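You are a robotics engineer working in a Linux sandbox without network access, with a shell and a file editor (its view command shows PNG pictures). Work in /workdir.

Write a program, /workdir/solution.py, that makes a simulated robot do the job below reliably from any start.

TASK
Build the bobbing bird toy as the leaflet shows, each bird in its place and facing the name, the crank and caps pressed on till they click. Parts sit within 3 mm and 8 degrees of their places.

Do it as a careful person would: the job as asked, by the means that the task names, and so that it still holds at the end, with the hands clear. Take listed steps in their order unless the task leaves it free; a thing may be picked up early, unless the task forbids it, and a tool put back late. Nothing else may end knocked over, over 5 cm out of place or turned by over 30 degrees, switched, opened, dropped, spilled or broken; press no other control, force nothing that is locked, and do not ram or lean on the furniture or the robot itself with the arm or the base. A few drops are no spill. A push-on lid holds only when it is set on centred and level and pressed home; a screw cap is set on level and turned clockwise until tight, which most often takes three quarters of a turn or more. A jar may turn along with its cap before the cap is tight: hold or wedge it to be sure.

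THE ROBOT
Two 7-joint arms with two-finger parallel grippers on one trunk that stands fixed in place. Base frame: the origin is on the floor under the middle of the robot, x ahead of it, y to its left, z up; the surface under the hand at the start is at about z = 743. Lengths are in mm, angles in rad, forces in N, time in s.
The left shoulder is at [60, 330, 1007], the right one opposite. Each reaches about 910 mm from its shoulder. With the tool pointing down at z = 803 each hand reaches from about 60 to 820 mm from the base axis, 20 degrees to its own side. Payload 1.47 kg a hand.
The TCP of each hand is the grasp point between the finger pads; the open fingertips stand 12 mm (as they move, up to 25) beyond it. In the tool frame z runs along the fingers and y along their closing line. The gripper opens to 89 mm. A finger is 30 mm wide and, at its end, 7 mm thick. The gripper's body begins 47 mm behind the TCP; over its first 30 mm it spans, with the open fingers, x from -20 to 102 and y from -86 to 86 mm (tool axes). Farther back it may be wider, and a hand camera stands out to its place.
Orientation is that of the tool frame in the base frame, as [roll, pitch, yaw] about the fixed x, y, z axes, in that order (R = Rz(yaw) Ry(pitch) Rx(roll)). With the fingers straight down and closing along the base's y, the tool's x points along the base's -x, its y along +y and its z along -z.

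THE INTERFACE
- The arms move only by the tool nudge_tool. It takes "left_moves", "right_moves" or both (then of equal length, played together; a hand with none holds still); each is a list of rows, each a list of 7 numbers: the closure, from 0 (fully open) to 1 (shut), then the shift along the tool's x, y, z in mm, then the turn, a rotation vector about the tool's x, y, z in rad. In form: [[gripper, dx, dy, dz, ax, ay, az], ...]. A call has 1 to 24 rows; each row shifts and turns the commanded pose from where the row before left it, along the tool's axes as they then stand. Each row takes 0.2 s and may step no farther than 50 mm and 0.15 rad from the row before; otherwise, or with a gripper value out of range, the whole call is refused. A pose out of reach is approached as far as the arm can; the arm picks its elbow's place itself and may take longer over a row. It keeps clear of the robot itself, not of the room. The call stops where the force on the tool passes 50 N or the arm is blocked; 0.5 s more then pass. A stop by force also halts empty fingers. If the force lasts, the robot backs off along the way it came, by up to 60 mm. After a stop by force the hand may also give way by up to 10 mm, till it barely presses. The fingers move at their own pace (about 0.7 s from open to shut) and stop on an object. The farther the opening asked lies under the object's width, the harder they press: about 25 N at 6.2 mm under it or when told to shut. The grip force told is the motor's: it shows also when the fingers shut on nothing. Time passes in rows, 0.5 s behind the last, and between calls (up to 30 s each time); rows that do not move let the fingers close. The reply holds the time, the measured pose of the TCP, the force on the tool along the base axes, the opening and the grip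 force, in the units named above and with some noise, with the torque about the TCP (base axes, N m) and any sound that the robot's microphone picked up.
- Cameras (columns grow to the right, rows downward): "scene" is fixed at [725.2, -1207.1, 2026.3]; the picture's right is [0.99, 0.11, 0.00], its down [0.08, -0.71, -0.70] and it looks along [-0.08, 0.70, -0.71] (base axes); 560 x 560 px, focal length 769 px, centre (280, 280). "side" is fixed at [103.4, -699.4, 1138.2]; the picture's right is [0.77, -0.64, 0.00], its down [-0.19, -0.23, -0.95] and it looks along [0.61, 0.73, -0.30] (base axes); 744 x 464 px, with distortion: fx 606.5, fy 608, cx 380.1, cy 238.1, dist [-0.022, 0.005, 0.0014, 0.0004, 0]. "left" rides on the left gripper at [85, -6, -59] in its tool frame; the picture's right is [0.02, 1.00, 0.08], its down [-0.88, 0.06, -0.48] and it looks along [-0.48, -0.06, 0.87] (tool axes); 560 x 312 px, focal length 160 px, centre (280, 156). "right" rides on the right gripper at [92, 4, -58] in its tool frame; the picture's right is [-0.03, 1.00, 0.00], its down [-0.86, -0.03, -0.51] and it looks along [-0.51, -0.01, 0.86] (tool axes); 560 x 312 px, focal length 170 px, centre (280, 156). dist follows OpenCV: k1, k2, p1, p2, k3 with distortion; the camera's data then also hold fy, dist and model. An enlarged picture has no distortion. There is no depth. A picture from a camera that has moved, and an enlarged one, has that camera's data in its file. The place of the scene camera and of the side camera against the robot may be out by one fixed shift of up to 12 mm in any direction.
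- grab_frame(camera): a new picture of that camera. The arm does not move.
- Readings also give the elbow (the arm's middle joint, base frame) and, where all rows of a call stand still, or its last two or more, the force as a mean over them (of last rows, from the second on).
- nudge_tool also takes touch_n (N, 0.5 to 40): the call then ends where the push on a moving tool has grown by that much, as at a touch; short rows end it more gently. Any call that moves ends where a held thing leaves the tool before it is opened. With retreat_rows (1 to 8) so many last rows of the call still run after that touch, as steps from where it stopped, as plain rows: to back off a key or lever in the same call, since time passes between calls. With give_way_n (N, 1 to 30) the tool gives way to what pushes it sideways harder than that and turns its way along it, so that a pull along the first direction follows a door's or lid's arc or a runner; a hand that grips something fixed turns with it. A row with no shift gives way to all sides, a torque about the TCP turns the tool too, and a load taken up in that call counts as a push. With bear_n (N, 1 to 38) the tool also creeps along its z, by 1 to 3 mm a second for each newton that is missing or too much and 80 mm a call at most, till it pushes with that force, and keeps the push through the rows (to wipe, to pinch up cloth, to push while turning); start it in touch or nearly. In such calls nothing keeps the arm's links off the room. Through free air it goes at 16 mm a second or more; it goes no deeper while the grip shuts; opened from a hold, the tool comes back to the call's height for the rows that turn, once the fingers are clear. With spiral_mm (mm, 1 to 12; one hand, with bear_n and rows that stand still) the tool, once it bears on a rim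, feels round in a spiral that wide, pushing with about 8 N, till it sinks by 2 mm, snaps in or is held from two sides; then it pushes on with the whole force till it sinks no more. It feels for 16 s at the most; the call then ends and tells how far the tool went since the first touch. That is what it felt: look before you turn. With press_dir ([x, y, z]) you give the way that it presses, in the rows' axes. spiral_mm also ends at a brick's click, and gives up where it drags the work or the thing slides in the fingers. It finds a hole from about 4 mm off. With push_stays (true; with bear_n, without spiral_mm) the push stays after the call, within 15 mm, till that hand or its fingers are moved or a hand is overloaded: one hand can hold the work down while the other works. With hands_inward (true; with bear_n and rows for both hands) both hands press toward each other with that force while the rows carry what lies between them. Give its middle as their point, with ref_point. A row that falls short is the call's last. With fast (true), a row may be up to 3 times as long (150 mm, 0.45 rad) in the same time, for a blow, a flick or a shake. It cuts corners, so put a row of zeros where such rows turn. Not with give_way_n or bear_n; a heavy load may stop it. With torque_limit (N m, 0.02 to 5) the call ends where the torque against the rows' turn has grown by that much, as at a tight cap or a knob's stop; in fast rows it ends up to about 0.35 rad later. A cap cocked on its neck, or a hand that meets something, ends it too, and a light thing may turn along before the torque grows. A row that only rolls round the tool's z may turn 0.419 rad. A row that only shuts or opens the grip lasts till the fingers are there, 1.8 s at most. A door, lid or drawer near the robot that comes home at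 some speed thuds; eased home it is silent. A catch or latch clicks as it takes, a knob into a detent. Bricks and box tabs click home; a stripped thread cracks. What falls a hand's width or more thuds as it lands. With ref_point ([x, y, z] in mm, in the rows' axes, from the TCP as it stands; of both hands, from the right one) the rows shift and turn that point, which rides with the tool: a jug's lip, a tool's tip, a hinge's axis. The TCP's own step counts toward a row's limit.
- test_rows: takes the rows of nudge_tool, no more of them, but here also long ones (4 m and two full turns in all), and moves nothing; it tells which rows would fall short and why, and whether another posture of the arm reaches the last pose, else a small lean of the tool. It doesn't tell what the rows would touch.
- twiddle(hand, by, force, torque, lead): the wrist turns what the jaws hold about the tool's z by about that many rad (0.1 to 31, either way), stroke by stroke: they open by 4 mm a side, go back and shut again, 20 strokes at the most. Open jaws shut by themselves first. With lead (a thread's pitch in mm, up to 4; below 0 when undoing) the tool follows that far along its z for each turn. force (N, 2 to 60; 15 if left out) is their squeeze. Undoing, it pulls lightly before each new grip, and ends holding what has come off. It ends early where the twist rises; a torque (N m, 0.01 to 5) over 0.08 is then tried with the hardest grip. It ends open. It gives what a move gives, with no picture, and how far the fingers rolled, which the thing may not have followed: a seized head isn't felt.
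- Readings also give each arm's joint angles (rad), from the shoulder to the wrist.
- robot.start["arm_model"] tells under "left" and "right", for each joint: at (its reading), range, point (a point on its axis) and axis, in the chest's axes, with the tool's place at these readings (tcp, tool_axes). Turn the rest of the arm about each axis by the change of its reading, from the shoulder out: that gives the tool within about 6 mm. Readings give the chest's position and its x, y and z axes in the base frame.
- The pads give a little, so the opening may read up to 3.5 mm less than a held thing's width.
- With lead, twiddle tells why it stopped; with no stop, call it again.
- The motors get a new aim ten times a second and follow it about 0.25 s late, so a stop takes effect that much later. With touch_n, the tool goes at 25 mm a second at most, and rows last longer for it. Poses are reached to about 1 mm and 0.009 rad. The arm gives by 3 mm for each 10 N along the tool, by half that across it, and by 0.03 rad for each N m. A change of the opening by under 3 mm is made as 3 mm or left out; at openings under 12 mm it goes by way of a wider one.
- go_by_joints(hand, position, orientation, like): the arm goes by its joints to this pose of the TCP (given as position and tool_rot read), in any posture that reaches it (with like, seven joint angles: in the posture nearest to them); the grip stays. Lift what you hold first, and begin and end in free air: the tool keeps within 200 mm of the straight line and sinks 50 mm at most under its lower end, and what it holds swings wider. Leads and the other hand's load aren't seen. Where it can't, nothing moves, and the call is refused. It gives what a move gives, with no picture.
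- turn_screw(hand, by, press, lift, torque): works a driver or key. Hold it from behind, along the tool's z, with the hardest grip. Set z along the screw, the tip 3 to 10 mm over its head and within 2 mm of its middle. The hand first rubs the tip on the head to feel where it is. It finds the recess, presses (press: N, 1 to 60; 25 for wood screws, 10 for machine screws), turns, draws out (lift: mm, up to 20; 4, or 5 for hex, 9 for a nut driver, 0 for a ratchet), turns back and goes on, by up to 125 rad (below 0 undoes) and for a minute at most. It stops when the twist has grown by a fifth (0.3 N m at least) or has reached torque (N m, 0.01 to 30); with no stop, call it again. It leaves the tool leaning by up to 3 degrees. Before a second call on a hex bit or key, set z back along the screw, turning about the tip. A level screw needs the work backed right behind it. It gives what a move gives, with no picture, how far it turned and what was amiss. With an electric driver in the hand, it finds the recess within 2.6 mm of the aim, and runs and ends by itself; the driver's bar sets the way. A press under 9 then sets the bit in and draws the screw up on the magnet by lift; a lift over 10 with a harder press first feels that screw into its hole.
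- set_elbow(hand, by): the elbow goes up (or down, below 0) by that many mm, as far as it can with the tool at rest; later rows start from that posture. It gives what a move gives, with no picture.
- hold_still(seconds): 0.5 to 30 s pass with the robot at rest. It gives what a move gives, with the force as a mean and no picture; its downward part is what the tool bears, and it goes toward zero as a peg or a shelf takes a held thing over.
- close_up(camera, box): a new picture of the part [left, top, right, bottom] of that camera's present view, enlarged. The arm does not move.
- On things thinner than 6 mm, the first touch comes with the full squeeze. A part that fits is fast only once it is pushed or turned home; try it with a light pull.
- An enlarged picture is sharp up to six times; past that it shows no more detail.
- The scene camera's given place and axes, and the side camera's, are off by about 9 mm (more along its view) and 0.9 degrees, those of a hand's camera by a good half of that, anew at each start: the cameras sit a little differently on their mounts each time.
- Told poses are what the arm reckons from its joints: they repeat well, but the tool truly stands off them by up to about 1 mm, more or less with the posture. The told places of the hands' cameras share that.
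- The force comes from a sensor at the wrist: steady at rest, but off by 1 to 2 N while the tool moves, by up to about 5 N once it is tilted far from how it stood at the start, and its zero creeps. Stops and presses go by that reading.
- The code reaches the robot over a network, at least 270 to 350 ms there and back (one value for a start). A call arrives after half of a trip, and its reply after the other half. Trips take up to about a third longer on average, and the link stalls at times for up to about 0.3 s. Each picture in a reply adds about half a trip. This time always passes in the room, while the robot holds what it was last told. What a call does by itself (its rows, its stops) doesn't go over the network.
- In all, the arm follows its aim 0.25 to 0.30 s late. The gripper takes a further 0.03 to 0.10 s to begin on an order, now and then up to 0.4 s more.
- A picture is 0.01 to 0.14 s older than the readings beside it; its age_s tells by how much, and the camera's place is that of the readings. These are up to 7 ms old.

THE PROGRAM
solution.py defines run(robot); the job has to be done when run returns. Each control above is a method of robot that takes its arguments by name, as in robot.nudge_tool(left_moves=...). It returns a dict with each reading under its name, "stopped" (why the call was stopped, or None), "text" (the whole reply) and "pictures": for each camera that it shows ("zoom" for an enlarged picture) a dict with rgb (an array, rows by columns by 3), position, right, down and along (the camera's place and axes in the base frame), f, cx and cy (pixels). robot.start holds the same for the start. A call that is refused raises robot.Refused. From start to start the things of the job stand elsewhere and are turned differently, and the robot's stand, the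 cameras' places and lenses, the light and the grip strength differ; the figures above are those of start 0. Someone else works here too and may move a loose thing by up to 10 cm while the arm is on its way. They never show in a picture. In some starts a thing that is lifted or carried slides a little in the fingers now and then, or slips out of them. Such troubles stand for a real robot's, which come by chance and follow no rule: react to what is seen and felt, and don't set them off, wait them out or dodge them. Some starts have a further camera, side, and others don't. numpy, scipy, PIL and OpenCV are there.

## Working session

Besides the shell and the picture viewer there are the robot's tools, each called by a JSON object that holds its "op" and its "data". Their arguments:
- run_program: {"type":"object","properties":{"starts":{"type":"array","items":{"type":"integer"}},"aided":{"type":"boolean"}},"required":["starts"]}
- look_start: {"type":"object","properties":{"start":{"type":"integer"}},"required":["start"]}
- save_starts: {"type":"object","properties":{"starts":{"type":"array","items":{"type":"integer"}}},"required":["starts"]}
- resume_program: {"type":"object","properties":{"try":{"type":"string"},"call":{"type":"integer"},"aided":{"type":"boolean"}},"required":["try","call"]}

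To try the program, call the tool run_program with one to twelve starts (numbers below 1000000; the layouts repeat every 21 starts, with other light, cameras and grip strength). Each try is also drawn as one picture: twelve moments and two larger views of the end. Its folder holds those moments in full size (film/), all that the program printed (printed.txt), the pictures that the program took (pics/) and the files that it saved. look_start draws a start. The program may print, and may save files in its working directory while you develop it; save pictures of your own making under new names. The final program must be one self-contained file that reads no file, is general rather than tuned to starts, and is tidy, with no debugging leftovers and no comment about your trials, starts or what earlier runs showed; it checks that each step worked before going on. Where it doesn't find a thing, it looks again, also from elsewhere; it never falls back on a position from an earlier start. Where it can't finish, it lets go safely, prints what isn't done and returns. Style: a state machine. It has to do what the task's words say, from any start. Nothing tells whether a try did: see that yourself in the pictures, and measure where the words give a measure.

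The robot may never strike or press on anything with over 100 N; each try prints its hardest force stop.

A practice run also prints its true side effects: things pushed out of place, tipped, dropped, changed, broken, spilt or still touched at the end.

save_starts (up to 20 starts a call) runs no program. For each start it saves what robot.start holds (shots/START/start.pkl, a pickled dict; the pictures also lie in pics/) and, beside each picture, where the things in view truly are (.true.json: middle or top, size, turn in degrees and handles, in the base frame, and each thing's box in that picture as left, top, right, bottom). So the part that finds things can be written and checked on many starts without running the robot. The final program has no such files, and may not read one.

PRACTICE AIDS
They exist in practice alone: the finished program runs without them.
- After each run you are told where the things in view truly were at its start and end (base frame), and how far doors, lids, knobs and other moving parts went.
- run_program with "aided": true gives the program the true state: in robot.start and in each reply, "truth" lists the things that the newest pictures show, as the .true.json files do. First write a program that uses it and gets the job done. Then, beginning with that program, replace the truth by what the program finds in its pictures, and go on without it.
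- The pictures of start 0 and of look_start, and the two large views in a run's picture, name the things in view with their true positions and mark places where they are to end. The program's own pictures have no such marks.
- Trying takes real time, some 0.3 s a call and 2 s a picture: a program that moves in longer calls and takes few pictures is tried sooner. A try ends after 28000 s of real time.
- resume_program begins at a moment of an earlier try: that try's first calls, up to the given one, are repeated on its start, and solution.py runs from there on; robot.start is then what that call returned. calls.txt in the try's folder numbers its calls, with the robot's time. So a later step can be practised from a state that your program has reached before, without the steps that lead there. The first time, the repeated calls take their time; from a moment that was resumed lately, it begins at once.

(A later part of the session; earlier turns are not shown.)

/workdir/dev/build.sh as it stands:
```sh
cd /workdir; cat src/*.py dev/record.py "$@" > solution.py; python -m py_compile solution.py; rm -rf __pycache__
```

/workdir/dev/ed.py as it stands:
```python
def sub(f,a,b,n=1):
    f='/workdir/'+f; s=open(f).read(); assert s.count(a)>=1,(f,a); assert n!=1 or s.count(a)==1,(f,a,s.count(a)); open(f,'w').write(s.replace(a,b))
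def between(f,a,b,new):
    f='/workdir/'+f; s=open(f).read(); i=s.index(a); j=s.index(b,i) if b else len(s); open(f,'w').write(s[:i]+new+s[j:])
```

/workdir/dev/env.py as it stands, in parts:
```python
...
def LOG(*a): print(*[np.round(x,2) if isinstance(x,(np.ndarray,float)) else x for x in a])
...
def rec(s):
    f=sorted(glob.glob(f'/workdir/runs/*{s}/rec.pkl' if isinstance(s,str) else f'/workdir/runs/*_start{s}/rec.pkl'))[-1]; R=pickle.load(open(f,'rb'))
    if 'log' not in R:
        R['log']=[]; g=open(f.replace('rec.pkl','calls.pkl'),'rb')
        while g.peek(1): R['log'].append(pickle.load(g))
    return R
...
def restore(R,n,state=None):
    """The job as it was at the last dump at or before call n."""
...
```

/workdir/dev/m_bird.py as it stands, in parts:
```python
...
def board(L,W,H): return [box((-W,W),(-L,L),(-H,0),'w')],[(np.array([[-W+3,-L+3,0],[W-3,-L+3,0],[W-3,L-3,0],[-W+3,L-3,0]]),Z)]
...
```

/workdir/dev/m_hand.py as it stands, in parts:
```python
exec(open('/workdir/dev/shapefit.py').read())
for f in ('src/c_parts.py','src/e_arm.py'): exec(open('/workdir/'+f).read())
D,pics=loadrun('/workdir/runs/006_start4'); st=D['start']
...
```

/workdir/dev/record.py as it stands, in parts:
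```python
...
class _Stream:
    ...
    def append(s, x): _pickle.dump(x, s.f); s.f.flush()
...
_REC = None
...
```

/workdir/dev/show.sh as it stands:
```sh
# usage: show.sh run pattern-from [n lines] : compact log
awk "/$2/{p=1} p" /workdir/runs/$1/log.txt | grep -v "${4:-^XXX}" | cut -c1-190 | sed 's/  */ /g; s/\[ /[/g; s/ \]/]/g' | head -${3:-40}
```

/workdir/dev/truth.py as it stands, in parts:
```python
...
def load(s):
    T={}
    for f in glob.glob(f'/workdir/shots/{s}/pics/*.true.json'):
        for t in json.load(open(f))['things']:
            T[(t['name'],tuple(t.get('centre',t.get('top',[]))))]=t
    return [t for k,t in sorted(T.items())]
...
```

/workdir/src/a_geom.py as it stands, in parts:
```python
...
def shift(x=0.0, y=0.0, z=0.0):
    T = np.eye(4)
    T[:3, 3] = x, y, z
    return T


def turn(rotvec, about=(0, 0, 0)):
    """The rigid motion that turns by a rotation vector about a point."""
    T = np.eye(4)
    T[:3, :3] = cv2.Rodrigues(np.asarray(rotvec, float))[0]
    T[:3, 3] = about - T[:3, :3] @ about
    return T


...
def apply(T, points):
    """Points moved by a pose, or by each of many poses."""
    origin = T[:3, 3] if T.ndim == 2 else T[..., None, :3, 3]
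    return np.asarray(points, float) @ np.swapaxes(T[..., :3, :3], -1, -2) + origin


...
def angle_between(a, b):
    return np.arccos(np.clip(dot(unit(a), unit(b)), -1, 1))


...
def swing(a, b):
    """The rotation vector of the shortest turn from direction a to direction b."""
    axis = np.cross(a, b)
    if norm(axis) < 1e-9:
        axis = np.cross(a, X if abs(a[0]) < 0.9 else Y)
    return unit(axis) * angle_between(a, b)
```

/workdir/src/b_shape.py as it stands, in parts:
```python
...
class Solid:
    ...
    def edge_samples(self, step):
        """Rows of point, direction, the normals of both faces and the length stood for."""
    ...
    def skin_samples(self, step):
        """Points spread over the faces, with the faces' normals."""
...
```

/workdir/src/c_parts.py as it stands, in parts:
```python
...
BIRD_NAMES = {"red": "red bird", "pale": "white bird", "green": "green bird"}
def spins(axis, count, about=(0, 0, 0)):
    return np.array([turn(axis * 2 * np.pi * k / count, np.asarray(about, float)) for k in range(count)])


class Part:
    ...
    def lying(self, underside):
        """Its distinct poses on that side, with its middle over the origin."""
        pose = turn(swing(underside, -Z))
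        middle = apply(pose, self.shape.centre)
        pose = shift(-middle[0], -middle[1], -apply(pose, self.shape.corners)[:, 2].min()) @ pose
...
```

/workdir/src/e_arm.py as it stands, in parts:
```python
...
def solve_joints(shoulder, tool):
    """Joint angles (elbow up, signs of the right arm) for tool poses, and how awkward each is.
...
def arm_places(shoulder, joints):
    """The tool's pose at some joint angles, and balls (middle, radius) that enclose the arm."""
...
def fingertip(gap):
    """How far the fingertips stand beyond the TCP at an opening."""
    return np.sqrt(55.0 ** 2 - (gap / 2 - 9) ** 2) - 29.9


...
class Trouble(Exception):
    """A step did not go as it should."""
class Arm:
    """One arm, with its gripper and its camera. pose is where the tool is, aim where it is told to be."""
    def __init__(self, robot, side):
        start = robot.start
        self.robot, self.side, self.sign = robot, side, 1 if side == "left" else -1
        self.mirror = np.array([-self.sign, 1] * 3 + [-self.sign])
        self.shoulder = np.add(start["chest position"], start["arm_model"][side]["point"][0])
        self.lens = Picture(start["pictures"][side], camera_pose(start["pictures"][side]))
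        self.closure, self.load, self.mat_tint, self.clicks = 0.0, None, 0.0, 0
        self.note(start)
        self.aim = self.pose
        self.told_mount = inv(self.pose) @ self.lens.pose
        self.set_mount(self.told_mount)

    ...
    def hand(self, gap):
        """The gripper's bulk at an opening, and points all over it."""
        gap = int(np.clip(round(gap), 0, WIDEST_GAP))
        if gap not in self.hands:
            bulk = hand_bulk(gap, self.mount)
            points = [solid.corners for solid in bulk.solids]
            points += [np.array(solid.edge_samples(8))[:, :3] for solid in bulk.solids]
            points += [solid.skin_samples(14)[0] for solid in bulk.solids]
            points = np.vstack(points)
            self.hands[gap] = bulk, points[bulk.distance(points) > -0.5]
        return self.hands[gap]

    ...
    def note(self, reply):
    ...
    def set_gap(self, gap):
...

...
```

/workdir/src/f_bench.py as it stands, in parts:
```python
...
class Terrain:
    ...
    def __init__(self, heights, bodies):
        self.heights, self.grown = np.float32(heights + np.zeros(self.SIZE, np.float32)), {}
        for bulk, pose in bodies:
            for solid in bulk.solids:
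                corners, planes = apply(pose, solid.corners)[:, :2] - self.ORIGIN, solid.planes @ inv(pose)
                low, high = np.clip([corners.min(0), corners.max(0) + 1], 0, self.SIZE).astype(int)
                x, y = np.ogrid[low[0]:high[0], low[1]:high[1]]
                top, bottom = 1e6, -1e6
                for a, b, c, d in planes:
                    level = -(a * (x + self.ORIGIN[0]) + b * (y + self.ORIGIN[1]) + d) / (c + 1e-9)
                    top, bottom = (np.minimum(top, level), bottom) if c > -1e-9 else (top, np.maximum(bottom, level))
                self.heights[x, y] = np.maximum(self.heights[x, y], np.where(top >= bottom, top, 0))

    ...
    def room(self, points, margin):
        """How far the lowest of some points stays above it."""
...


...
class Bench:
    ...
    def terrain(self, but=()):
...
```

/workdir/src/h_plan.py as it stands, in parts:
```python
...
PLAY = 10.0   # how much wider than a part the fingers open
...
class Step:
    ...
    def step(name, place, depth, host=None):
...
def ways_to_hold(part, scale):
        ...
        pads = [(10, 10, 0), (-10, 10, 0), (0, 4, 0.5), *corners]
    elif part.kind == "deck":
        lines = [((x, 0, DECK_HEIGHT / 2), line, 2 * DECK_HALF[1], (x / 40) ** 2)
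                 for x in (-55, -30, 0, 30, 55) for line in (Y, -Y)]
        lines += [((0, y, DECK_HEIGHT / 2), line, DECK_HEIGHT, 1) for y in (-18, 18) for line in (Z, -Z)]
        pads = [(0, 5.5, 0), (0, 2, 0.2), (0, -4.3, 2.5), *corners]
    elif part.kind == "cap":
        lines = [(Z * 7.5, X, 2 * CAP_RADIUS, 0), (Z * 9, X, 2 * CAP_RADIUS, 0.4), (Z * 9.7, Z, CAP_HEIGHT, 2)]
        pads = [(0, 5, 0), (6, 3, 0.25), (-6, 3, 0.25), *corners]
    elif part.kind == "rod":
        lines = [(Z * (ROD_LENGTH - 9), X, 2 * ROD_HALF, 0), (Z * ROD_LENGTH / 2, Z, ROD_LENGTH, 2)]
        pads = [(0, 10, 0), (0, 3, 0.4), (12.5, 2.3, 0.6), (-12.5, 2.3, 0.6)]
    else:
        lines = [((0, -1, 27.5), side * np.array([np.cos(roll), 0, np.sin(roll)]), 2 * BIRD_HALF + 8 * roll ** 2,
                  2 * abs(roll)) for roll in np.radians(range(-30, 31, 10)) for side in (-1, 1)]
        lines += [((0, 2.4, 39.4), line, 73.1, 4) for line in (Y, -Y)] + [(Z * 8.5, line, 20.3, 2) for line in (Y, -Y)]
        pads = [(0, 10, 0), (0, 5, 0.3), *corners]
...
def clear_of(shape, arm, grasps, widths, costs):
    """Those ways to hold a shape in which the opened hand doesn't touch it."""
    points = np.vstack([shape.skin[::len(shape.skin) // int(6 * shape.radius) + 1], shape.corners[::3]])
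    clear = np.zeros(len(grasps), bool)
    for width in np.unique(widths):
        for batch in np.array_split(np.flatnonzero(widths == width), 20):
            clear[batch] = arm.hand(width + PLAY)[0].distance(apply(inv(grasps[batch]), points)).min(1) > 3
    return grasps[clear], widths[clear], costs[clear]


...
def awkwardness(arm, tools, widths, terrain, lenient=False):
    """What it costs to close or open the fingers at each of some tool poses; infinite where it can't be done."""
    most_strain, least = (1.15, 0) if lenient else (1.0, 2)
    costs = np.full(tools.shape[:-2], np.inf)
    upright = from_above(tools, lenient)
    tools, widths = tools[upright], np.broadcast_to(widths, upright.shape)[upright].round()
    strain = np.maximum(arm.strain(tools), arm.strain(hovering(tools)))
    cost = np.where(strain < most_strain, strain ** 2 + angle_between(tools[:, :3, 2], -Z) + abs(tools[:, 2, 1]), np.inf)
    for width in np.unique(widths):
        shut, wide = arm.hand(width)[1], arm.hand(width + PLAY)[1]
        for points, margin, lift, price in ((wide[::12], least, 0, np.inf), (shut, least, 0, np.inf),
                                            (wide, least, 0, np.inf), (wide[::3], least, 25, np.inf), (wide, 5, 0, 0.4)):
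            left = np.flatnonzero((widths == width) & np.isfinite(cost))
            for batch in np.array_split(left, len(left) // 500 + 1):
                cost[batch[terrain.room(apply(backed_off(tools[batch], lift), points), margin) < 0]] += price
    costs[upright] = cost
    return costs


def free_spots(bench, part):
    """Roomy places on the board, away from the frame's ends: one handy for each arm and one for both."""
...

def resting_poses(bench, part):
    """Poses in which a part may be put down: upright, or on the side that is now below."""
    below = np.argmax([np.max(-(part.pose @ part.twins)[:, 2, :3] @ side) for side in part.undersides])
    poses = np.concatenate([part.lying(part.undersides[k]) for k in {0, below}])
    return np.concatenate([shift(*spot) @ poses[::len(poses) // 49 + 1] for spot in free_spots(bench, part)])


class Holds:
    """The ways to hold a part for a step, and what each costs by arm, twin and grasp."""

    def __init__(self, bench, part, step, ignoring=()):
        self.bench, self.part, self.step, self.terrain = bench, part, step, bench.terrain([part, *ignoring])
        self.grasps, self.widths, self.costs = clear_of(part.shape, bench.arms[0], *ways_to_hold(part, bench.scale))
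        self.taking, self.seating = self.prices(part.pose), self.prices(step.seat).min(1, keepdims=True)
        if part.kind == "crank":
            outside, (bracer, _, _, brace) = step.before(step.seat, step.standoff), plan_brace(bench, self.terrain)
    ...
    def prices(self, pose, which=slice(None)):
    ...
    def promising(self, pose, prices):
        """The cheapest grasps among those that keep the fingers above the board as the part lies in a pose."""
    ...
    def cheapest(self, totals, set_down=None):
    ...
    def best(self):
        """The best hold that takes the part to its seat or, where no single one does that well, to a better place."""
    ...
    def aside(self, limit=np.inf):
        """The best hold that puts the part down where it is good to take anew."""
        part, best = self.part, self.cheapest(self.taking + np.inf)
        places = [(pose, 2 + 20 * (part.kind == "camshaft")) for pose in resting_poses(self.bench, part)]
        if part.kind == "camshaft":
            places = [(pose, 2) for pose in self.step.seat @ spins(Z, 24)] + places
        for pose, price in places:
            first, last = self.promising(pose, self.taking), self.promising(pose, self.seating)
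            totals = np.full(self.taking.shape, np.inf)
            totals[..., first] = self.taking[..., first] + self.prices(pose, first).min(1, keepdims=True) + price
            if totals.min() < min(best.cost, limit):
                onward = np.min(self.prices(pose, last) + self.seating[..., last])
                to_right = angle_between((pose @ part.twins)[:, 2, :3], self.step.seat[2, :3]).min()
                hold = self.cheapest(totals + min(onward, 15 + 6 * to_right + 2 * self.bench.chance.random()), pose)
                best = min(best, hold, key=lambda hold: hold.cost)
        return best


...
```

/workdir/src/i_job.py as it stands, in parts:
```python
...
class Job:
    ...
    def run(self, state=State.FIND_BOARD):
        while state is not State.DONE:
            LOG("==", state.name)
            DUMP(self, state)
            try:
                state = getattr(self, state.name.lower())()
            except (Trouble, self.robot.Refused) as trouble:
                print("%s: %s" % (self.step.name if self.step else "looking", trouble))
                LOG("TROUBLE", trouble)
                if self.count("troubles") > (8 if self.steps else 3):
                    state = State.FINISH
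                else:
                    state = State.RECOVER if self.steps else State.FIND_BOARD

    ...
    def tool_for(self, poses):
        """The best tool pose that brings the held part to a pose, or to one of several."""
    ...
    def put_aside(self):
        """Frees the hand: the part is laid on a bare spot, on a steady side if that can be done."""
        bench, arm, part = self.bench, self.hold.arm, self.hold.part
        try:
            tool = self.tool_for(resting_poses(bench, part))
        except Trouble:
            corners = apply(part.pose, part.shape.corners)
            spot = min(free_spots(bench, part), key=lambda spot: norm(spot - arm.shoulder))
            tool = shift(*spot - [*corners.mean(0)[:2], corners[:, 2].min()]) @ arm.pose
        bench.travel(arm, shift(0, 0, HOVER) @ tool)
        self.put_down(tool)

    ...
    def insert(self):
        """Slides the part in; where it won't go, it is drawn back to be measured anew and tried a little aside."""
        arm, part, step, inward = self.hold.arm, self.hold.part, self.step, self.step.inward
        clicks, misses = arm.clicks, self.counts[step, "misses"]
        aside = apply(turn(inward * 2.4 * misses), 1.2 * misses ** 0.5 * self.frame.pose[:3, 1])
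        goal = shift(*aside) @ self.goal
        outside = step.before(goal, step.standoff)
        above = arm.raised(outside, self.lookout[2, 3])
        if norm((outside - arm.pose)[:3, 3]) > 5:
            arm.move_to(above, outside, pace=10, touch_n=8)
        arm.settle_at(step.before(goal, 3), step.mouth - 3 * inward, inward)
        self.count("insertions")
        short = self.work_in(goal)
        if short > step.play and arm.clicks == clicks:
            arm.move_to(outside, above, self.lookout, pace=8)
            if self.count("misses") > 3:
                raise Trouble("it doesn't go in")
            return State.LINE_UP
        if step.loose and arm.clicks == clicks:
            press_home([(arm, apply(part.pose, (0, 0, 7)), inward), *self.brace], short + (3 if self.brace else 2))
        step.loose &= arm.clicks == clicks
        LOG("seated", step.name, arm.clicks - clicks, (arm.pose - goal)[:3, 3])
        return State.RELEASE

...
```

View /tmp/x/m.jpg

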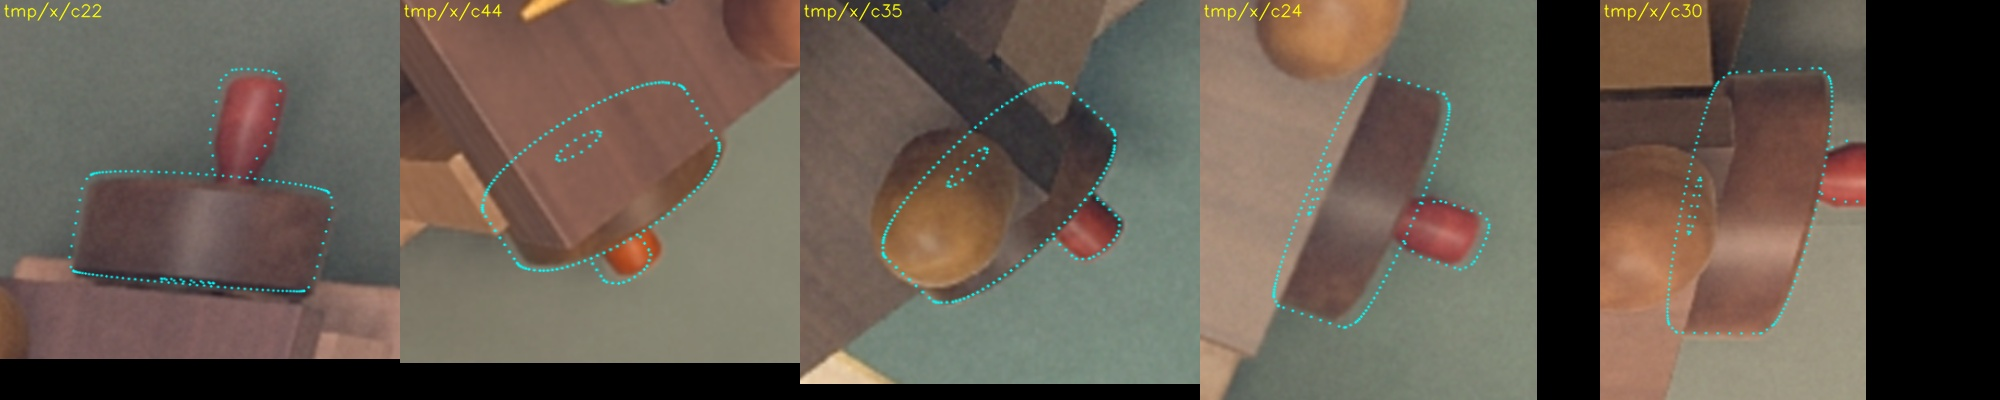

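```bash
cd /workdir && python - <<'E'
exec(open('/workdir/dev/ed.py').read())
sub('src/e_arm.py','''            points += [np.array(solid.edge_samples(8))[:, :3] for solid in bulk.solids]
            points += [solid.skin_samples(14)[0] for solid in bulk.solids]
''','''            for solid in bulk.solids:
                skin, normals = solid.skin_samples(5.5)
                points += [np.array(solid.edge_samples(8))[:, :3], solid.skin_samples(20)[0],
                           skin[(skin[:, 2] > -85) & (normals[:, 2] > -0.2)]]
''')
sub('src/e_arm.py','''        self.note(start)
        self.aim''','''        self.mishaps = []  # tool poses at which something went wrong
        self.note(start)
        self.aim''')
sub('src/h_plan.py','''    for width in np.unique(widths):
        shut, wide''','''    for mishap in arm.mishaps:
        cost += 1.5 * np.exp(-np.sum(((tools - mishap) / [0.5, 0.5, 0.5, 120]) ** 2, axis=(1, 2)))
    for width in np.unique(widths):
        shut, wide''')
sub('src/i_job.py','''                LOG("TROUBLE", trouble)
''','''                LOG("TROUBLE", trouble)
                if self.hold:
                    self.hold.arm.mishaps.append(self.hold.arm.pose)
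''')
E
python - <<'E'
exec(open('/workdir/dev/env.py').read())
R=rec('014_start33'); job=restore(R,57,'GRASP'); arm=job.hold.arm; b=job.bench
bulk,pts=arm.hand(40.7); print(len(pts))
print(b.terrain([job.hold.part]).room(apply(job.hold.tool,pts),2))
E
sh dev/show.sh 014_start22 'hold deck' 44 'settle|=='; cat dev/synth.py
```

```text
2512
-8.0624999967049
[161] hold deck 0.37 False left [-0.61 0.79 -0.04 -0.05 -0.1 -0.99 451.49 311.4 764.2] False
[161] == APPROACH
 [162] 298s go_by r [429.1, -249.5, 1043.0] F[-0.8, 0.3, -0.7] gap 0.0 
 [163] 299s nudge l [430.1, 391.0, 1043.0] F[-0.1, 0.3, -0.2] gap 61.1 
 [164] 306s go_by l [451.2, 311.8, 834.0] F[0.1, 0.4, -0.6] gap 61.1 
[165] refit deck 0.94 [-0.37 0.24 0.] [0. -0. 0.05]
[165] == GRASP
 [166] 310s nudge l [450.9, 311.2, 764.7] F[0.1, 0.3, -0.2] gap 61.7 {'touch_n': 5} 
[166] grasp [-0.49 0.24 0.44]
 [167] 312s nudge l [450.8, 311.3, 764.7] F[-0.2, 0.6, 0.7] gap 51.5 
 [168] 314s nudge l [450.6, 310.8, 834.6] F[-0.1, 0.3, -1.2] gap 51.5 
[169] in hand deck 0.96 0.14 [-0.1 0.02 -0.43] [0.63 0.12 0.06] 
[169] == CARRY
[169] vantage [-90. -30. 30.]
 [170] 318s go_by l [534.9, 180.0, 881.4] F[-0.4, -2.3, 0.7] gap 0.0 {'stopped': 'stopped (left hand): the held thing left the tool; the commanded pose is now the measured ', 'stopped (lef
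[170] TROUBLE the left hand was stopped: stopped (left hand): the held thing left the tool; the commanded pose is now the measured one
[170] == RECOVER
 [171] 320s nudge l [535.4, 185.4, 930.3] F[0.3, -0.1, -0.3] gap 0.0 
 [172] 321s nudge r [429.2, -249.4, 1042.9] F[-0.6, -0.4, -0.3] gap 0.0 
 [173] 323s nudge l [535.4, 185.3, 930.1] F[0.1, 0.3, -0.3] gap 88.8 
 [174] 324s nudge l [535.9, 190.5, 948.2] F[0.3, 0.5, -0.4] gap 88.8 
 [175] 326s go_by l [500.7, 271.7, 980.0] F[0.2, 0.4, 0.1] gap 88.8 
 [178] 330s go_by l [604.3, 255.2, 976.8] F[0.1, 0.3, -1.1] gap 88.8 
 [181] 334s go_by l [552.4, 89.7, 981.4] F[0.0, 0.1, 0.1] gap 88.8 
[183] refit frame 0.94 [1.26 -1.79 0.] [0. -0. 0.27]
[183] refit deck 0.14 [0.25 -0.79 -0.87] [2.18 1.85 -0.68]
[183] refit rod 0.8 [-0.24 -0.19 0.] [0. 0. -0.89]
[183] refit cap 0.98 [0.31 0.28 -1.7] [2.96 0.12 1.18]
[183] found deck 0.83 [535.92 203.43 751.47] [-0.04 1. -0.] [-0. 0. 1.]
[183] == PLAN
[183] hold deck 0.0 False left [-1. -0.04 -0. 0. -0. -1. 535.92 203.43 768.48] False
[183] == APPROACH
 [184] 341s nudge l [552.3, 89.7, 981.5] F[0.0, 0.0, 0.0] gap 61.7 
 [185] 344s go_by l [535.8, 203.8, 838.7] F[0.2, 0.3, -0.2] gap 61.7 
[186] refit deck 0.97 [-0.25 0.22 -0.] [-0. -0. -0.06]
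[186] == GRASP
 [187] 349s nudge l [536.0, 203.4, 768.3] F[0.3, 0.3, -0.4] gap 61.7 {'touch_n': 5} 
[187] grasp [-0.27 0.32 -0.17]
 [188] 351s nudge l [536.2, 203.3, 768.3] F[-0.2, 0.4, 0.1] gap 52.1 
 [189] 353s nudge l [535.4, 203.7, 838.2] F[-0.1, 0.4, -1.1] gap 52.1 
[190] in hand deck 0.92 0.74 [-0.38 -0.04 0.51] [0.67 0.2 0.03] 
[190] == CARRY
[190] vantage [-60. -60. 30.]
 [191] 355s nudge l [535.2, 203.9, 858.4] F[0.0, 0.1, -1.1] gap 52.1 
exec(open('/workdir/dev/env.py').read())
class Rb: start=pickle.load(open('/workdir/shots/0/start.pkl','rb')); Refused=KeyError
def LOG(*a): pass
def lie(part,board,x,y,yaw,under=None,z=None,bench=None):
    p=part.lying(part.undersides[0] if under is None else np.array(under,float))[0]
    p=board@shift(x,y,0)@turn(Z*np.radians(yaw))@p
    if z is None: z=bench.floor.height(apply(p,part.shape.skin)).max()-board[2,3]
    return shift(0,0,z)@p
def layout(seed,fallen=0.0,wild=0.0):
    g=np.random.default_rng(seed); U=g.uniform; job=Job(Rb); job.seed=seed; b=job.bench; k=U(.945,1.02)
    yaw=U(-7,11); B=shift(U(604,690),U(-85,60)+max(yaw,0)*9,U(742,762))@turn(Z*np.radians(yaw)); b.set_board(B,k)
    job.frame=Part('frame',k); b.parts=[job.frame]+[Part(n,k) for n in('deck','camshaft')]+[Part('bird',k,p) for p in BIRD_NAMES]+[Part(n,k) for n in('crank','rod','rod','rod','cap','cap')]
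    fr,deck,shaft,b1,b2,b3,crank,r1,r2,r3,c1,c2=b.parts
    def put(part,f):
        for _ in range(200):
            p=lie(part,B,*f(),bench=b); sk=apply(p,part.shape.skin)
            if Terrain(0,b.bodies()).height(sk,4).max()==0: part.pose=p; return
        raise SystemExit('no room')
    shaft.pose=B@shift(88.2*k,0.5*k,23.5*k)@turn(Z*np.pi*(g.random()>.75))@frames(0.,X,-Y)@turn(Z*(U(0,6.28)*(seed%10==9)))
    crank.pose=lie(crank,B,-68*k,-206*k,0,z=0)
    for r,y in zip((r1,r2,r3),(193,241,289)): r.pose=lie(r,B,73.2*k,y*k,0,z=0)
    flip=g.random()<.25
    put(fr,lambda:(U(-67,2),U(-45,110) if flip else U(-35,26),(90 if flip else -90)+np.clip(g.normal(0,13),-28,28)))
    put(deck,lambda:(U(-200,-98),U(20,255),U(0,360)))
    def under(p): return p.undersides[g.integers(1,len(p.undersides))] if g.random()<fallen else None
    for p in(b1,b2,b3): put(p,lambda:(U(-57,149),U(-368,-139),U(0,360),under(p)))
    r=(r1,r2,r3)[g.integers(3)]; y=apply(inv(B),r.pose[:3,3])[1]; r.pose=None; put(r,lambda:(U(42,50),y+U(-15,15),U(0,360)))
    put(c1,lambda:(U(-50,100),U(-10,365),U(0,360),X if g.random()<.1 else under(c1)))
    put(c2,lambda:(U(100,156)*k,U(30,330),U(0,360),under(c2)))
    for p in (shaft,crank,r1,deck,b1,c1):
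        if g.random()<wild:
            p.pose=None; put(p,lambda:(U(-150,130),U(-330,330),U(0,360),under(p)))
    job.steps=building_steps(fr,list(g.permutation(list(BIRD_NAMES))),k)
    return job
def snap(job,p):
    h=job.bench.terrain().heights-job.bench.board[2,3]; im=cv2.applyColorMap(np.uint8(np.clip((h+15)*1.8,0,255)),cv2.COLORMAP_TURBO)
    c=apply(p.pose,p.shape.centre)[:2]-Terrain.ORIGIN; cv2.circle(im,(int(c[1]),int(c[0])),int(p.shape.radius+6),(255,255,255),2)
    cv2.imwrite(f'/tmp/x/fail{job.seed}.png',im[250:900,300:1400][::-1,::-1])
def simulate(job):
    b=job.bench; o=''; ok=True
    while True:
        t=time.time()
        try: st=job.plan()
        except Trouble as e:
            if job.count('troubles')<1: o+='!'; continue
            st=State.FINISH
        if st==State.INSPECT: return ok,o
        s=job.step
        if st==State.FINISH:
            p=[p for p in job.spare() if p.name==s.name][0]; H=Holds(b,p,s); ok=False
            o+=f' FAIL({s.name} at {apply(p.pose,p.shape.centre)[:2].round()} b{apply(inv(b.board)@p.pose,p.shape.centre)[:2].round()} up{p.pose[2,:3].round(1)} take {H.taking.min():.1f} seat {H.seating.min():.1f})'; snap(job,p); s.part=p; p.pose=s.seat; continue
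        h=job.hold; dt=time.time()-t
        if h.set_down is None: s.part=h.part; h.part.pose=s.seat; o+=f' {s.name[:3]}'
        elif h.part is job.frame: o+=f' SLIDE{(h.set_down-job.frame.pose)[:2,3].round()}{57.3*rotvec(h.set_down@inv(job.frame.pose))[2]:.0f}'; job.shift_part(job.frame,h.set_down)
        else: h.part.pose=h.set_down; o+=f' *{h.part.name[:3]}'
        if b.cramped: o+='~'
        if dt>15: o+=f'({dt:.0f}s)'
if __name__=='__main__':
    a,c=map(int,sys.argv[1:3]); fallen,wild=map(float,sys.argv[3:5])
    for s in map(int,sys.argv[5:]) if sys.argv[5:] else range(a,c):
        t=time.time(); job=layout(s,fallen,wild); B=job.bench.board[:2,3].round(); ok,o=simulate(job); print(s,B,'ok' if ok else 'BAD',' '.join(o.split()),'%.0fs'%(time.time()-t),flush=True)
```

```bash
cd /workdir && python - <<'E'
exec(open('/workdir/dev/ed.py').read())
between('src/h_plan.py','def resting_poses(','class Holds:','''def resting_poses(bench, part, undersides):
    """Poses in which a part may be put down on some of its sides."""
    poses = [part.lying(underside) for underside in undersides]
    poses = np.concatenate([some[::len(some) // (48 // len(poses) + 1) + 1] for some in poses])
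    return np.concatenate([shift(*spot) @ poses for spot in free_spots(bench, part)])


def overturned(part):
    """Whether a part lies otherwise than on its usual side."""
    return np.min((part.pose @ part.twins)[:, 2, :3] @ part.undersides[0]) > -0.8


def just_above(part, pose):
    """The pose in which to let go of a part that the fingers can't take all the way down: it settles by itself."""
    if part.kind == "deck":
        return turn(pose[:3, 0] * np.radians(55), min(apply(pose, part.shape.corners), key=lambda corner:
                                                      corner @ (Z + np.cross(Z, pose[:3, 0])))) @ pose
    return shift(0, 0, 8) @ pose


''')
between('src/h_plan.py','''        places = [(pose, 2 + 20''','''            first, last =''','''        lying = resting_poses(self.bench, part, part.undersides[:3 if overturned(part) else 1])
        places = [(pose, pose, 2 + 20 * (part.kind == "camshaft")) for pose in lying]
        if part.kind == "camshaft":
            places = [(pose, pose, 2) for pose in self.step.seat @ spins(Z, 24)] + places
        elif overturned(part):
            places += [(just_above(part, pose), pose, 4) for pose in lying]
        for release, pose, price in places:
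''')
sub('src/h_plan.py','self.promising(pose, self.taking),','self.promising(release, self.taking),')
sub('src/h_plan.py','self.prices(pose, first)','self.prices(release, first)')
sub('src/h_plan.py','2 * self.bench.chance.random()), pose)','2 * self.bench.chance.random()), release)')
sub('src/i_job.py','self.tool_for(resting_poses(bench, part))','self.tool_for(resting_poses(bench, part, part.undersides[:2]))')
sub('dev/synth.py',"else: h.part.pose=h.set_down; o+=f' *{h.part.name[:3]}'","""else:
            p=h.part; p.pose=h.set_down; o+=f' *{p.name[:3]}'
            if p.kind=='deck' and .3<abs(p.pose[2,2])<.9: p.pose=turn(swing(p.pose[:3,2]*np.sign(p.pose[2,2]),Z),apply(p.pose,p.shape.centre))@p.pose; o+='/'
            dz=apply(p.pose,p.shape.corners)[:,2].min()-b.board[2,3]
            if p.kind!='camshaft' and abs(dz)>1: p.pose=shift(0,0,-dz)@p.pose; o+='v'""")
E
export OMP_NUM_THREADS=1 OPENBLAS_NUM_THREADS=1; (timeout 560 python dev/synth.py 100 130 0.5 0.5 > /tmp/x/s1.txt 2>&1 &  timeout 560 python dev/synth.py 130 160 0.5 0.5 > /tmp/x/s2.txt 2>&1; wait); cat /tmp/x/s1.txt /tmp/x/s2.txt
```

```text
100 [629. -45.] ok cam *cra cra dec cap cap rod rod rod red whi gre 20s
101 [671.   1.] ok cam cra dec *cap(26s) *capv(25s) cap *capv cap rod rod rod *whi whi gre SLIDE[-40. -0.]0 red 97s
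102 [675. -10.] ok *cam *cam *cam cam cra dec cap cap rod rod rod gre whi red 24s
103 [620.  40.] ok cam *whi cra dec cap cap rod rod rod red whi gre 26s
104 [623. -18.] ok cam *dec/v *cra cra dec cap(20s) *cap(17s) cap rod rod rod *whi whi red gre 77s
105 [612.  86.] BAD cam cra dec cap *capv *cap *cap *cap *cap *cap *cap *cap *cap *cap *cap *cap *cap *cap *cap *cap FAIL(cap at [ 606. -200.] b[ -60. -280.] up[-1. 0. 0.] take 0.0 seat 0.2) rod rod rod gre red whi 196s
130 [630. -26.] ok cam *cra cra dec *cap(23s) cap *capv cap rod rod rod SLIDE[ 0. -40.]0 red gre whi 71s
131 [650. -29.] ok cam cra dec *cap(18s) cap *cap *capv cap rod rod *rod rod gre whi *red red 71s
132 [668. 110.] ok *cam *cam *cam cam *cra cra *dec/v~ dec cap SLIDE[-40. 0.]-0(17s) *cap(16s) cap rod rod rod red *gre gre whi 75s
133 [635.  19.] ok *cam *cam *cam *cam cam cra dec *cap(24s) cap *cap cap rod rod rod red whi gre 86s
134 [651.  47.] ok *cam *cam *cam *cam cam cra dec cap *capv cap rod rod rod whi *gre gre *red~ red 62s
```

```bash
cd /workdir && python - <<'E'
exec(open('/workdir/dev/ed.py').read())
sub('src/h_plan.py','return shift(0, 0, 8) @ pose','return shift(0, 0, 11) @ pose')
between('src/h_plan.py','''        shut, wide = arm.hand''','''            left = np.flatnonzero''','''        shut, wide = arm.hand(width)[1], arm.hand(width + PLAY)[1]
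        checks = ((wide[::24], least, 0, np.inf), (shut[shut[:, 2] > fingertip(width) - 10], least, 0, np.inf),
                  (wide[::6], least, 25, np.inf), (wide, least, 0, np.inf), (wide[::3], 5, 0, 0.4))
        for points, margin, lift, price in checks:
''')
sub('src/h_plan.py','len(left) // 500 + 1','len(left) * len(points) // 50000 + 1')
E
export OMP_NUM_THREADS=1 OPENBLAS_NUM_THREADS=1; (timeout 300 python dev/synth.py 0 0 0.5 0.5 105 106 > /tmp/x/s1.txt 2>&1 &  timeout 300 python -m cProfile -s tottime dev/synth.py 0 0 0.5 0.5 130 > /tmp/x/s2.txt 2>&1; wait); cat /tmp/x/s1.txt; head -22 /tmp/x/s2.txt
```

```text
105 [612.  86.] ok cam cra dec cap *capv *cap *cap *cap *cap *capv cap rod rod rod gre red whi 50s
106 [615. -18.] BAD *cam cam cra *dec *dec *dec *dec *dec *dec *dec *dec *dec *dec *dec *dec *dec *dec *dec *dec FAIL(deck at [ 493. -296.] b[ -90. -290.] up[ 0. -1. 0.] take 0.5 seat 0.0) cap *capv cap rod rod rod gre *whi whi *red red 96s
130 [630. -26.] ok cam *cra cra dec *cap cap *capv cap rod rod rod SLIDE[ 0. -40.]0 red gre whi 47s
         17490856 function calls (17473635 primitive calls) in 47.948 seconds

   Ordered by: internal time

   ncalls  tottime  percall  cumtime  percall filename:lineno(function)
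    30180    9.585    0.000   14.902    0.000 f_bench.py:27(height)
   358349    8.433    0.000    8.433    0.000 {method 'reduce' of 'numpy.ufunc' objects}
    34848    5.696    0.000    5.757    0.000 a_geom.py:57(apply)
   118334    4.499    0.000    4.583    0.000 _methods.py:98(_clip)
    24698    2.049    0.000    8.824    0.000 b_shape.py:19(distance)
     4316    1.766    0.000   10.319    0.002 e_arm.py:9(solve_joints)
   121626    1.431    0.000    4.732    0.000 numeric.py:1556(cross)
   736785    1.147    0.000    1.797    0.000 numeric.py:1420(normalize_axis_tuple)
       72    0.944    0.013    1.115    0.015 f_bench.py:14(__init__)
   289514    0.937    0.000    2.415    0.000 _linalg.py:2623(norm)
   224406    0.857    0.000    2.803    0.000 a_geom.py:17(unit)
   368386    0.789    0.000    2.934    0.000 numeric.py:1482(moveaxis)
   281063    0.739    0.000    0.739    0.000 {method 'astype' of 'numpy.ndarray' objects}
     2158    0.630    0.000   34.462    0.016 h_plan.py:144(awkwardness)
    30129    0.611    0.000   15.626    0.001 f_bench.py:35(room)
    15111    0.419    0.000    0.493    0.000 b_shape.py:56(line_samples)
```

```bash
cd /workdir && python - <<'E'
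exec(open('/workdir/dev/ed.py').read())
between('src/h_plan.py','''    if part.kind == "deck":
        return turn(pose[:3, 0]''','''

class Holds''','''    if part.kind == "deck":
        return shift(0, 0, 20) @ pose @ turn(X * np.radians(57) * np.sign(part.pose[2, 1]), part.shape.centre)
    return shift(0, 0, 11) @ pose
''')
sub('dev/synth.py',"        if b.cramped: o+='~'","        if os.environ.get('V'): print(h.part.name,h.arm.side,round(h.cost,1),h.tool[:3,2],h.part.pose[:3,3],h.part.pose[2,:3])\n        if b.cramped: o+='~'")
E
export OMP_NUM_THREADS=1 OPENBLAS_NUM_THREADS=1; (V=1 timeout 300 python dev/synth.py 0 0 0.5 0.5 105 > /tmp/x/s1.txt 2>&1 &  V=1 timeout 300 python dev/synth.py 0 0 0.5 0.5 135 > /tmp/x/s2.txt 2>&1; wait); cat /tmp/x/s1.txt /tmp/x/s2.txt | grep -v "^rod\|bird"
```

```text
camshaft left 0.1 [ 0.  0. -1.] [591.31  64.15 792.22] [0. 1. 0.]
crank right 0.4 [ 0. -0. -1.] [631.02 -21.01 792.22] [0. 1. 0.]
deck left 0.6 [-0.  0. -1.] [591.31  64.15 818.29] [0. 0. 1.]
cap left 0.3 [ 0.  0. -1.] [574.06 146.98 836.16] [0. 0. 1.]
cap left 30.9 [ 0.25  0.59 -0.77] [512.67 -11.66 758.56] [-1.  0.  0.]
cap right 26.5 [ 0.  0. -1.] [ 614.38 -195.41  758.56] [-1.  0.  0.]
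cap right 26.4 [-0.  0. -1.] [509.16   1.43 758.56] [-1.  0.  0.]
cap right 26.6 [ 0. -0. -1.] [ 610.87 -191.9   758.56] [-1.  0.  0.]
cap right 26.8 [-0.  0. -1.] [525.75  -8.15 758.56] [-1.  0.  0.]
cap left 6.4 [ 0.75 -0.43 -0.5 ] [517.46  -3.36 749.93] [0. 0. 1.]
cap right 0.3 [ 0. -0. -1.] [643.66  -2.31 836.16] [0. 0. 1.]
105 [612.  86.] ok cam cra dec cap *capv *cap *cap *cap *cap *capv cap rod rod rod gre red whi 50s
camshaft left 1.4 [ 0.25 -0.18 -0.95] [674.55  59.27 788.48] [0. 1. 0.]
crank right 0.8 [-0. -0. -1.] [683.26 -33.65 788.48] [0. 1. 0.]
deck left 0.2 [-0.  0. -1.] [674.55  59.27 814.36] [0. 0. 1.]
cap left 2.1 [ 0.38 -0.33 -0.87] [686.07 142.5  832.11] [0. 0. 1.]
cap left 30.6 [ 0.49 -0.42 -0.77] [610.48 310.37 755.05] [-1.  0.  0.]
cap left 26.5 [-0. -0. -1.] [564.73  10.14 755.05] [-1.  0.  0.]
cap right 26.4 [-0. -0. -1.] [ 590.25 -223.41  755.05] [-1.  0.  0.]
cap left 6.8 [ 0.75 -0.43 -0.5 ] [569.49   1.9  746.47] [0. 0. 1.]
cap right 0.7 [-0.17  0.   -0.98] [701.33 -20.38 832.11] [0. 0. 1.]
135 [681.  58.] ok cam cra dec cap *capv *cap *cap *capv cap rod rod rod gre *whi whi red 42s
```

```bash
cd /workdir && python - <<'E'
exec(open('/workdir/dev/ed.py').read())
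between('src/h_plan.py','''        for release, pose, price in places:''','''                best = min(best, hold''','''        tilts = angle_between(((self.step.seat @ part.twins)[:, None] @ self.grasps)[..., :3, 2], -Z).min(0)
        prospects = np.minimum(self.seating, 10 + 12 * tilts)
        for release, pose, price in places:
            first, last = self.promising(release, self.taking), self.promising(pose, prospects)
            totals = np.full(self.taking.shape, np.inf)
            totals[..., first] = self.taking[..., first] + self.prices(release, first).min(1, keepdims=True) + price
            if totals.min() < min(best.cost, limit):
                onward = np.min(self.prices(pose, last) + prospects[..., last], initial=45)
                hold = self.cheapest(totals + onward + (onward > 10) * 2 * self.bench.chance.random(), release)
''')
sub('src/h_plan.py','pads = [(0, 5, 0), (6, 3, 0.25), (-6, 3, 0.25), *corners]','pads = [(0, 5, 0), (7, 3, 0.25), (-7, 3, 0.25), *corners]')
E
export OMP_NUM_THREADS=1 OPENBLAS_NUM_THREADS=1; (timeout 570 python dev/synth.py 105 130 0.5 0.5 > /tmp/x/s1.txt 2>&1 &  timeout 570 python dev/synth.py 132 160 0.5 0.5 > /tmp/x/s2.txt 2>&1; wait); cat /tmp/x/s1.txt /tmp/x/s2.txt
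```

```text
105 [612.  86.] ok cam cra dec cap *capv *cap *capv cap rod rod rod gre red whi 37s
106 [615. -18.] ok *cam cam cra *dec/v dec cap *capv cap rod rod rod gre *whi whi *red red 42s
107 [647.  36.] ok cam cra dec cap *capv *capv cap rod rod rod *red red gre whi 36s
108 [614.   5.] ok *cam *cam *cam cam cra dec cap cap rod rod rod *red red gre whi 34s
109 [669.  36.] ok *cam cam cra dec cap cap rod rod rod *red red whi *gre gre 24s
110 [665.   8.] ok *cam cam cra *dec/v dec cap *capv cap rod rod rod gre *red red whi 34s
111 [648.  10.] ok cam *cra cra dec cap *cap *capv cap rod rod rod whi~ *gre gre red 38s
112 [673.  -9.] BAD *cam *cam *cam cam cra dec cap *cap cap rod rod rod *red red *gre gre FAIL(white bird at [ 844. -179.] b[ 146. -193.] up[-1. 0. 0.] take inf seat 0.0) 49s
113 [616.   4.] ok *cam *cam cam cra dec cap *capv cap rod rod rod gre red whi 35s
114 [641.  17.] ok *cam *cam *cam cam cra *dec/v dec cap *cap cap rod rod rod gre~ red whi 49s
115 [651.  69.] ok cam cra dec cap cap rod rod rod *whi whi *gre gre *red~ red 27s
116 [686. 132.] ok cam *cra cra dec cap *cap *capv cap rod rod rod *gre gre *red red whi 42s
117 [656. -33.] ok *cam *cam cam cra dec cap cap rod rod rod red *whi whi gre 23s
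118 [628.  35.] ok cam *dec/v cra dec cap cap rod rod rod gre *red red *whi whi 26s
119 [674.  -9.] ok *cam *cam *cam *cam cam cra *dec/v dec cap *cap *capv cap rod rod rod *red red gre whi 47s
132 [668. 110.] ok *cam *cam *cam cam *cra cra *dec/v~ dec cap SLIDE[-40. 0.]-0 *cap cap rod rod rod red gre whi 50s
133 [635.  19.] ok *cam *cam *cam cam cra dec *cap cap *cap cap rod rod rod red whi gre 53s
134 [651.  47.] ok *cam *cam *cam cam cra dec cap *capv cap rod rod rod whi *gre gre *red~ red 45s
135 [681.  58.] ok cam cra dec cap *capv *capv cap rod rod rod gre *whi whi red 35s
136 [614. -31.] ok cam *cra cra *dec/v dec cap cap rod rod rod whi red gre 17s
137 [641.   6.] ok *cam cam cra dec cap *cap cap rod rod rod *whi whi red SLIDE[0. 0.]-23 *gre gre 35s
138 [652. 115.] ok cam cra dec cap *cap cap rod rod rod *gre gre whi red 32s
139 [616. -44.] ok *cam cam *cra cra dec cap *cap cap rod rod *red rod red whi *gre gre 44s
140 [665. -15.] BAD *cam cam *cra *cra *cra *cra *cra *cra *cra *cra *cra *cra *cra *cra *cra *cra *cra *cra FAIL(crank at [643. 284.] b[ -0. 300.] up[ 0. -0.5 -0.9] take 0.0 seat 0.2) dec *capv cap *capv cap rod rod rod *whi whi *gre gre red 123s
141 [604.  40.] ok cam cra dec *cap cap *capv *cap cap rod rod rod *gre *red red *whi whi gre 59s
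142 [660.  54.] ok cam cra dec *cap(16s) cap *capv cap rod rod rod SLIDE[-40. -0.]-0 *gre gre *whi whi *red red 56s
```

```bash
cd /workdir && python - <<'E'
exec(open('/workdir/dev/ed.py').read())
sub('src/h_plan.py','part.undersides[:3 if overturned(part) else 1]','part.undersides if overturned(part) else part.undersides[:1]')
sub('src/i_job.py','''        if step.loose and arm.clicks == clicks:
''','''        if step.name == "rod" and abs(short) > 2:
            for borne in (other for other in self.steps if step in (other, other.host)):
                borne.place = shift(0, 0, short) @ borne.place
        if step.loose and arm.clicks == clicks:
''')
E
cat > dev/gremlin.py <<'E'
_swing = Arm.swing_to
_G = {}
def _swing_drop(self, goal, splits=2):
    if not _G:
        g = np.random.default_rng(int(abs(_REC.start['left_position'][0] * 1000 + _REC.start['right_position'][1] * 10)))
        _G.update(g=g, todo=['cap', 'rod', *g.permutation(list(BIRD_NAMES.values()))[:2], g.choice(['crank', 'crank', 'deck', 'camshaft'])])
    if self.load and splits == 2 and self.load.name in _G['todo']:
        _G['todo'].remove(self.load.name); share = _G['g'].uniform(0.05, 0.8)
        joints = solve_joints(self.shoulder, goal)[0]
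        _swing(self, arm_places(self.shoulder, self.joints + share * (joints - self.joints))[0], 1)
        LOG('GREMLIN', self.load.name, self.load.pose[:3, 3])
        self.set_gap(self.gap + 8); self.set_gap(0)
        raise Trouble('gremlin drop')
    _swing(self, goal, splits)
Arm.swing_to = _swing_drop
E
export OMP_NUM_THREADS=1 OPENBLAS_NUM_THREADS=1; V=1 timeout 300 python dev/synth.py 0 0 0.5 0.5 140 | grep -v "^rod\|bird\|^cap"; sh dev/build.sh dev/gremlin.py
```

```text
camshaft right 5.7 [ 0.11 -0.29 -0.95] [601.76  87.58 796.5 ] [0.71 0.71 0.  ]
camshaft left 1.7 [-0.24 -0.09 -0.97] [601.76  87.58 796.5 ] [0. 1. 0.]
crank left 28.2 [-0. -0. -1.] [ 565.87 -107.72  774.17] [ 0.   -0.5  -0.87]
crank right 25.7 [ 0. -0. -1.] [ 579.61 -156.13  774.17] [ 0.   -0.5  -0.87]
crank right 25.8 [-0. -0. -1.] [ 584.53 -158.17  774.17] [ 0.   -0.5  -0.87]
crank right 25.9 [ 0. -0. -1.] [ 579.61 -146.27  774.17] [ 0.   -0.5  -0.87]
crank right 26.1 [-0.  0. -1.] [ 560.94 -109.76  774.17] [ 0.   -0.5  -0.87]
crank right 25.9 [ 0. -0. -1.] [ 584.53 -158.17  774.17] [ 0.   -0.5  -0.87]
crank right 26.2 [ 0. -0. -1.] [ 579.61 -146.27  774.17] [ 0.   -0.5  -0.87]
crank right 26.1 [-0.  0. -1.] [ 579.61 -156.13  774.17] [ 0.   -0.5  -0.87]
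crank right 25.9 [-0. -0. -1.] [ 579.61 -146.27  774.17] [ 0.   -0.5  -0.87]
crank right 25.7 [-0.  0. -1.] [ 577.57 -151.2   774.17] [ 0.   -0.5  -0.87]
crank right 26.3 [-0.  0. -1.] [ 553.97 -102.79  774.17] [ 0.   -0.5  -0.87]
crank left 25.7 [-0.  0. -1.] [635.95 284.22 774.17] [ 0.   -0.5  -0.87]
crank left 25.9 [-0.  0. -1.] [556.01 -97.87 774.17] [ 0.   -0.5  -0.87]
crank right 25.9 [-0.  0. -1.] [ 556.01 -107.72  774.17] [ 0.   -0.5  -0.87]
crank right 26.0 [-0. -0. -1.] [ 556.01 -107.72  774.17] [ 0.   -0.5  -0.87]
crank right 25.7 [-0. -0. -1.] [ 579.61 -156.13  774.17] [ 0.   -0.5  -0.87]
deck left 1.7 [ 0.34  0.01 -0.94] [601.76  87.58 822.62] [0. 0. 1.]
140 [665. -15.] BAD *cam cam *cra *cra *cra *cra *cra *cra *cra *cra *cra *cra *cra *cra *cra *cra *cra *cra FAIL(crank at [ 585. -151.] b[ -90. -130.] up[ 0. -0.5 -0.9] take 0.0 seat 0.2) dec *capv cap *capv cap rod rod rod *whi whi *gre gre red 122s
```

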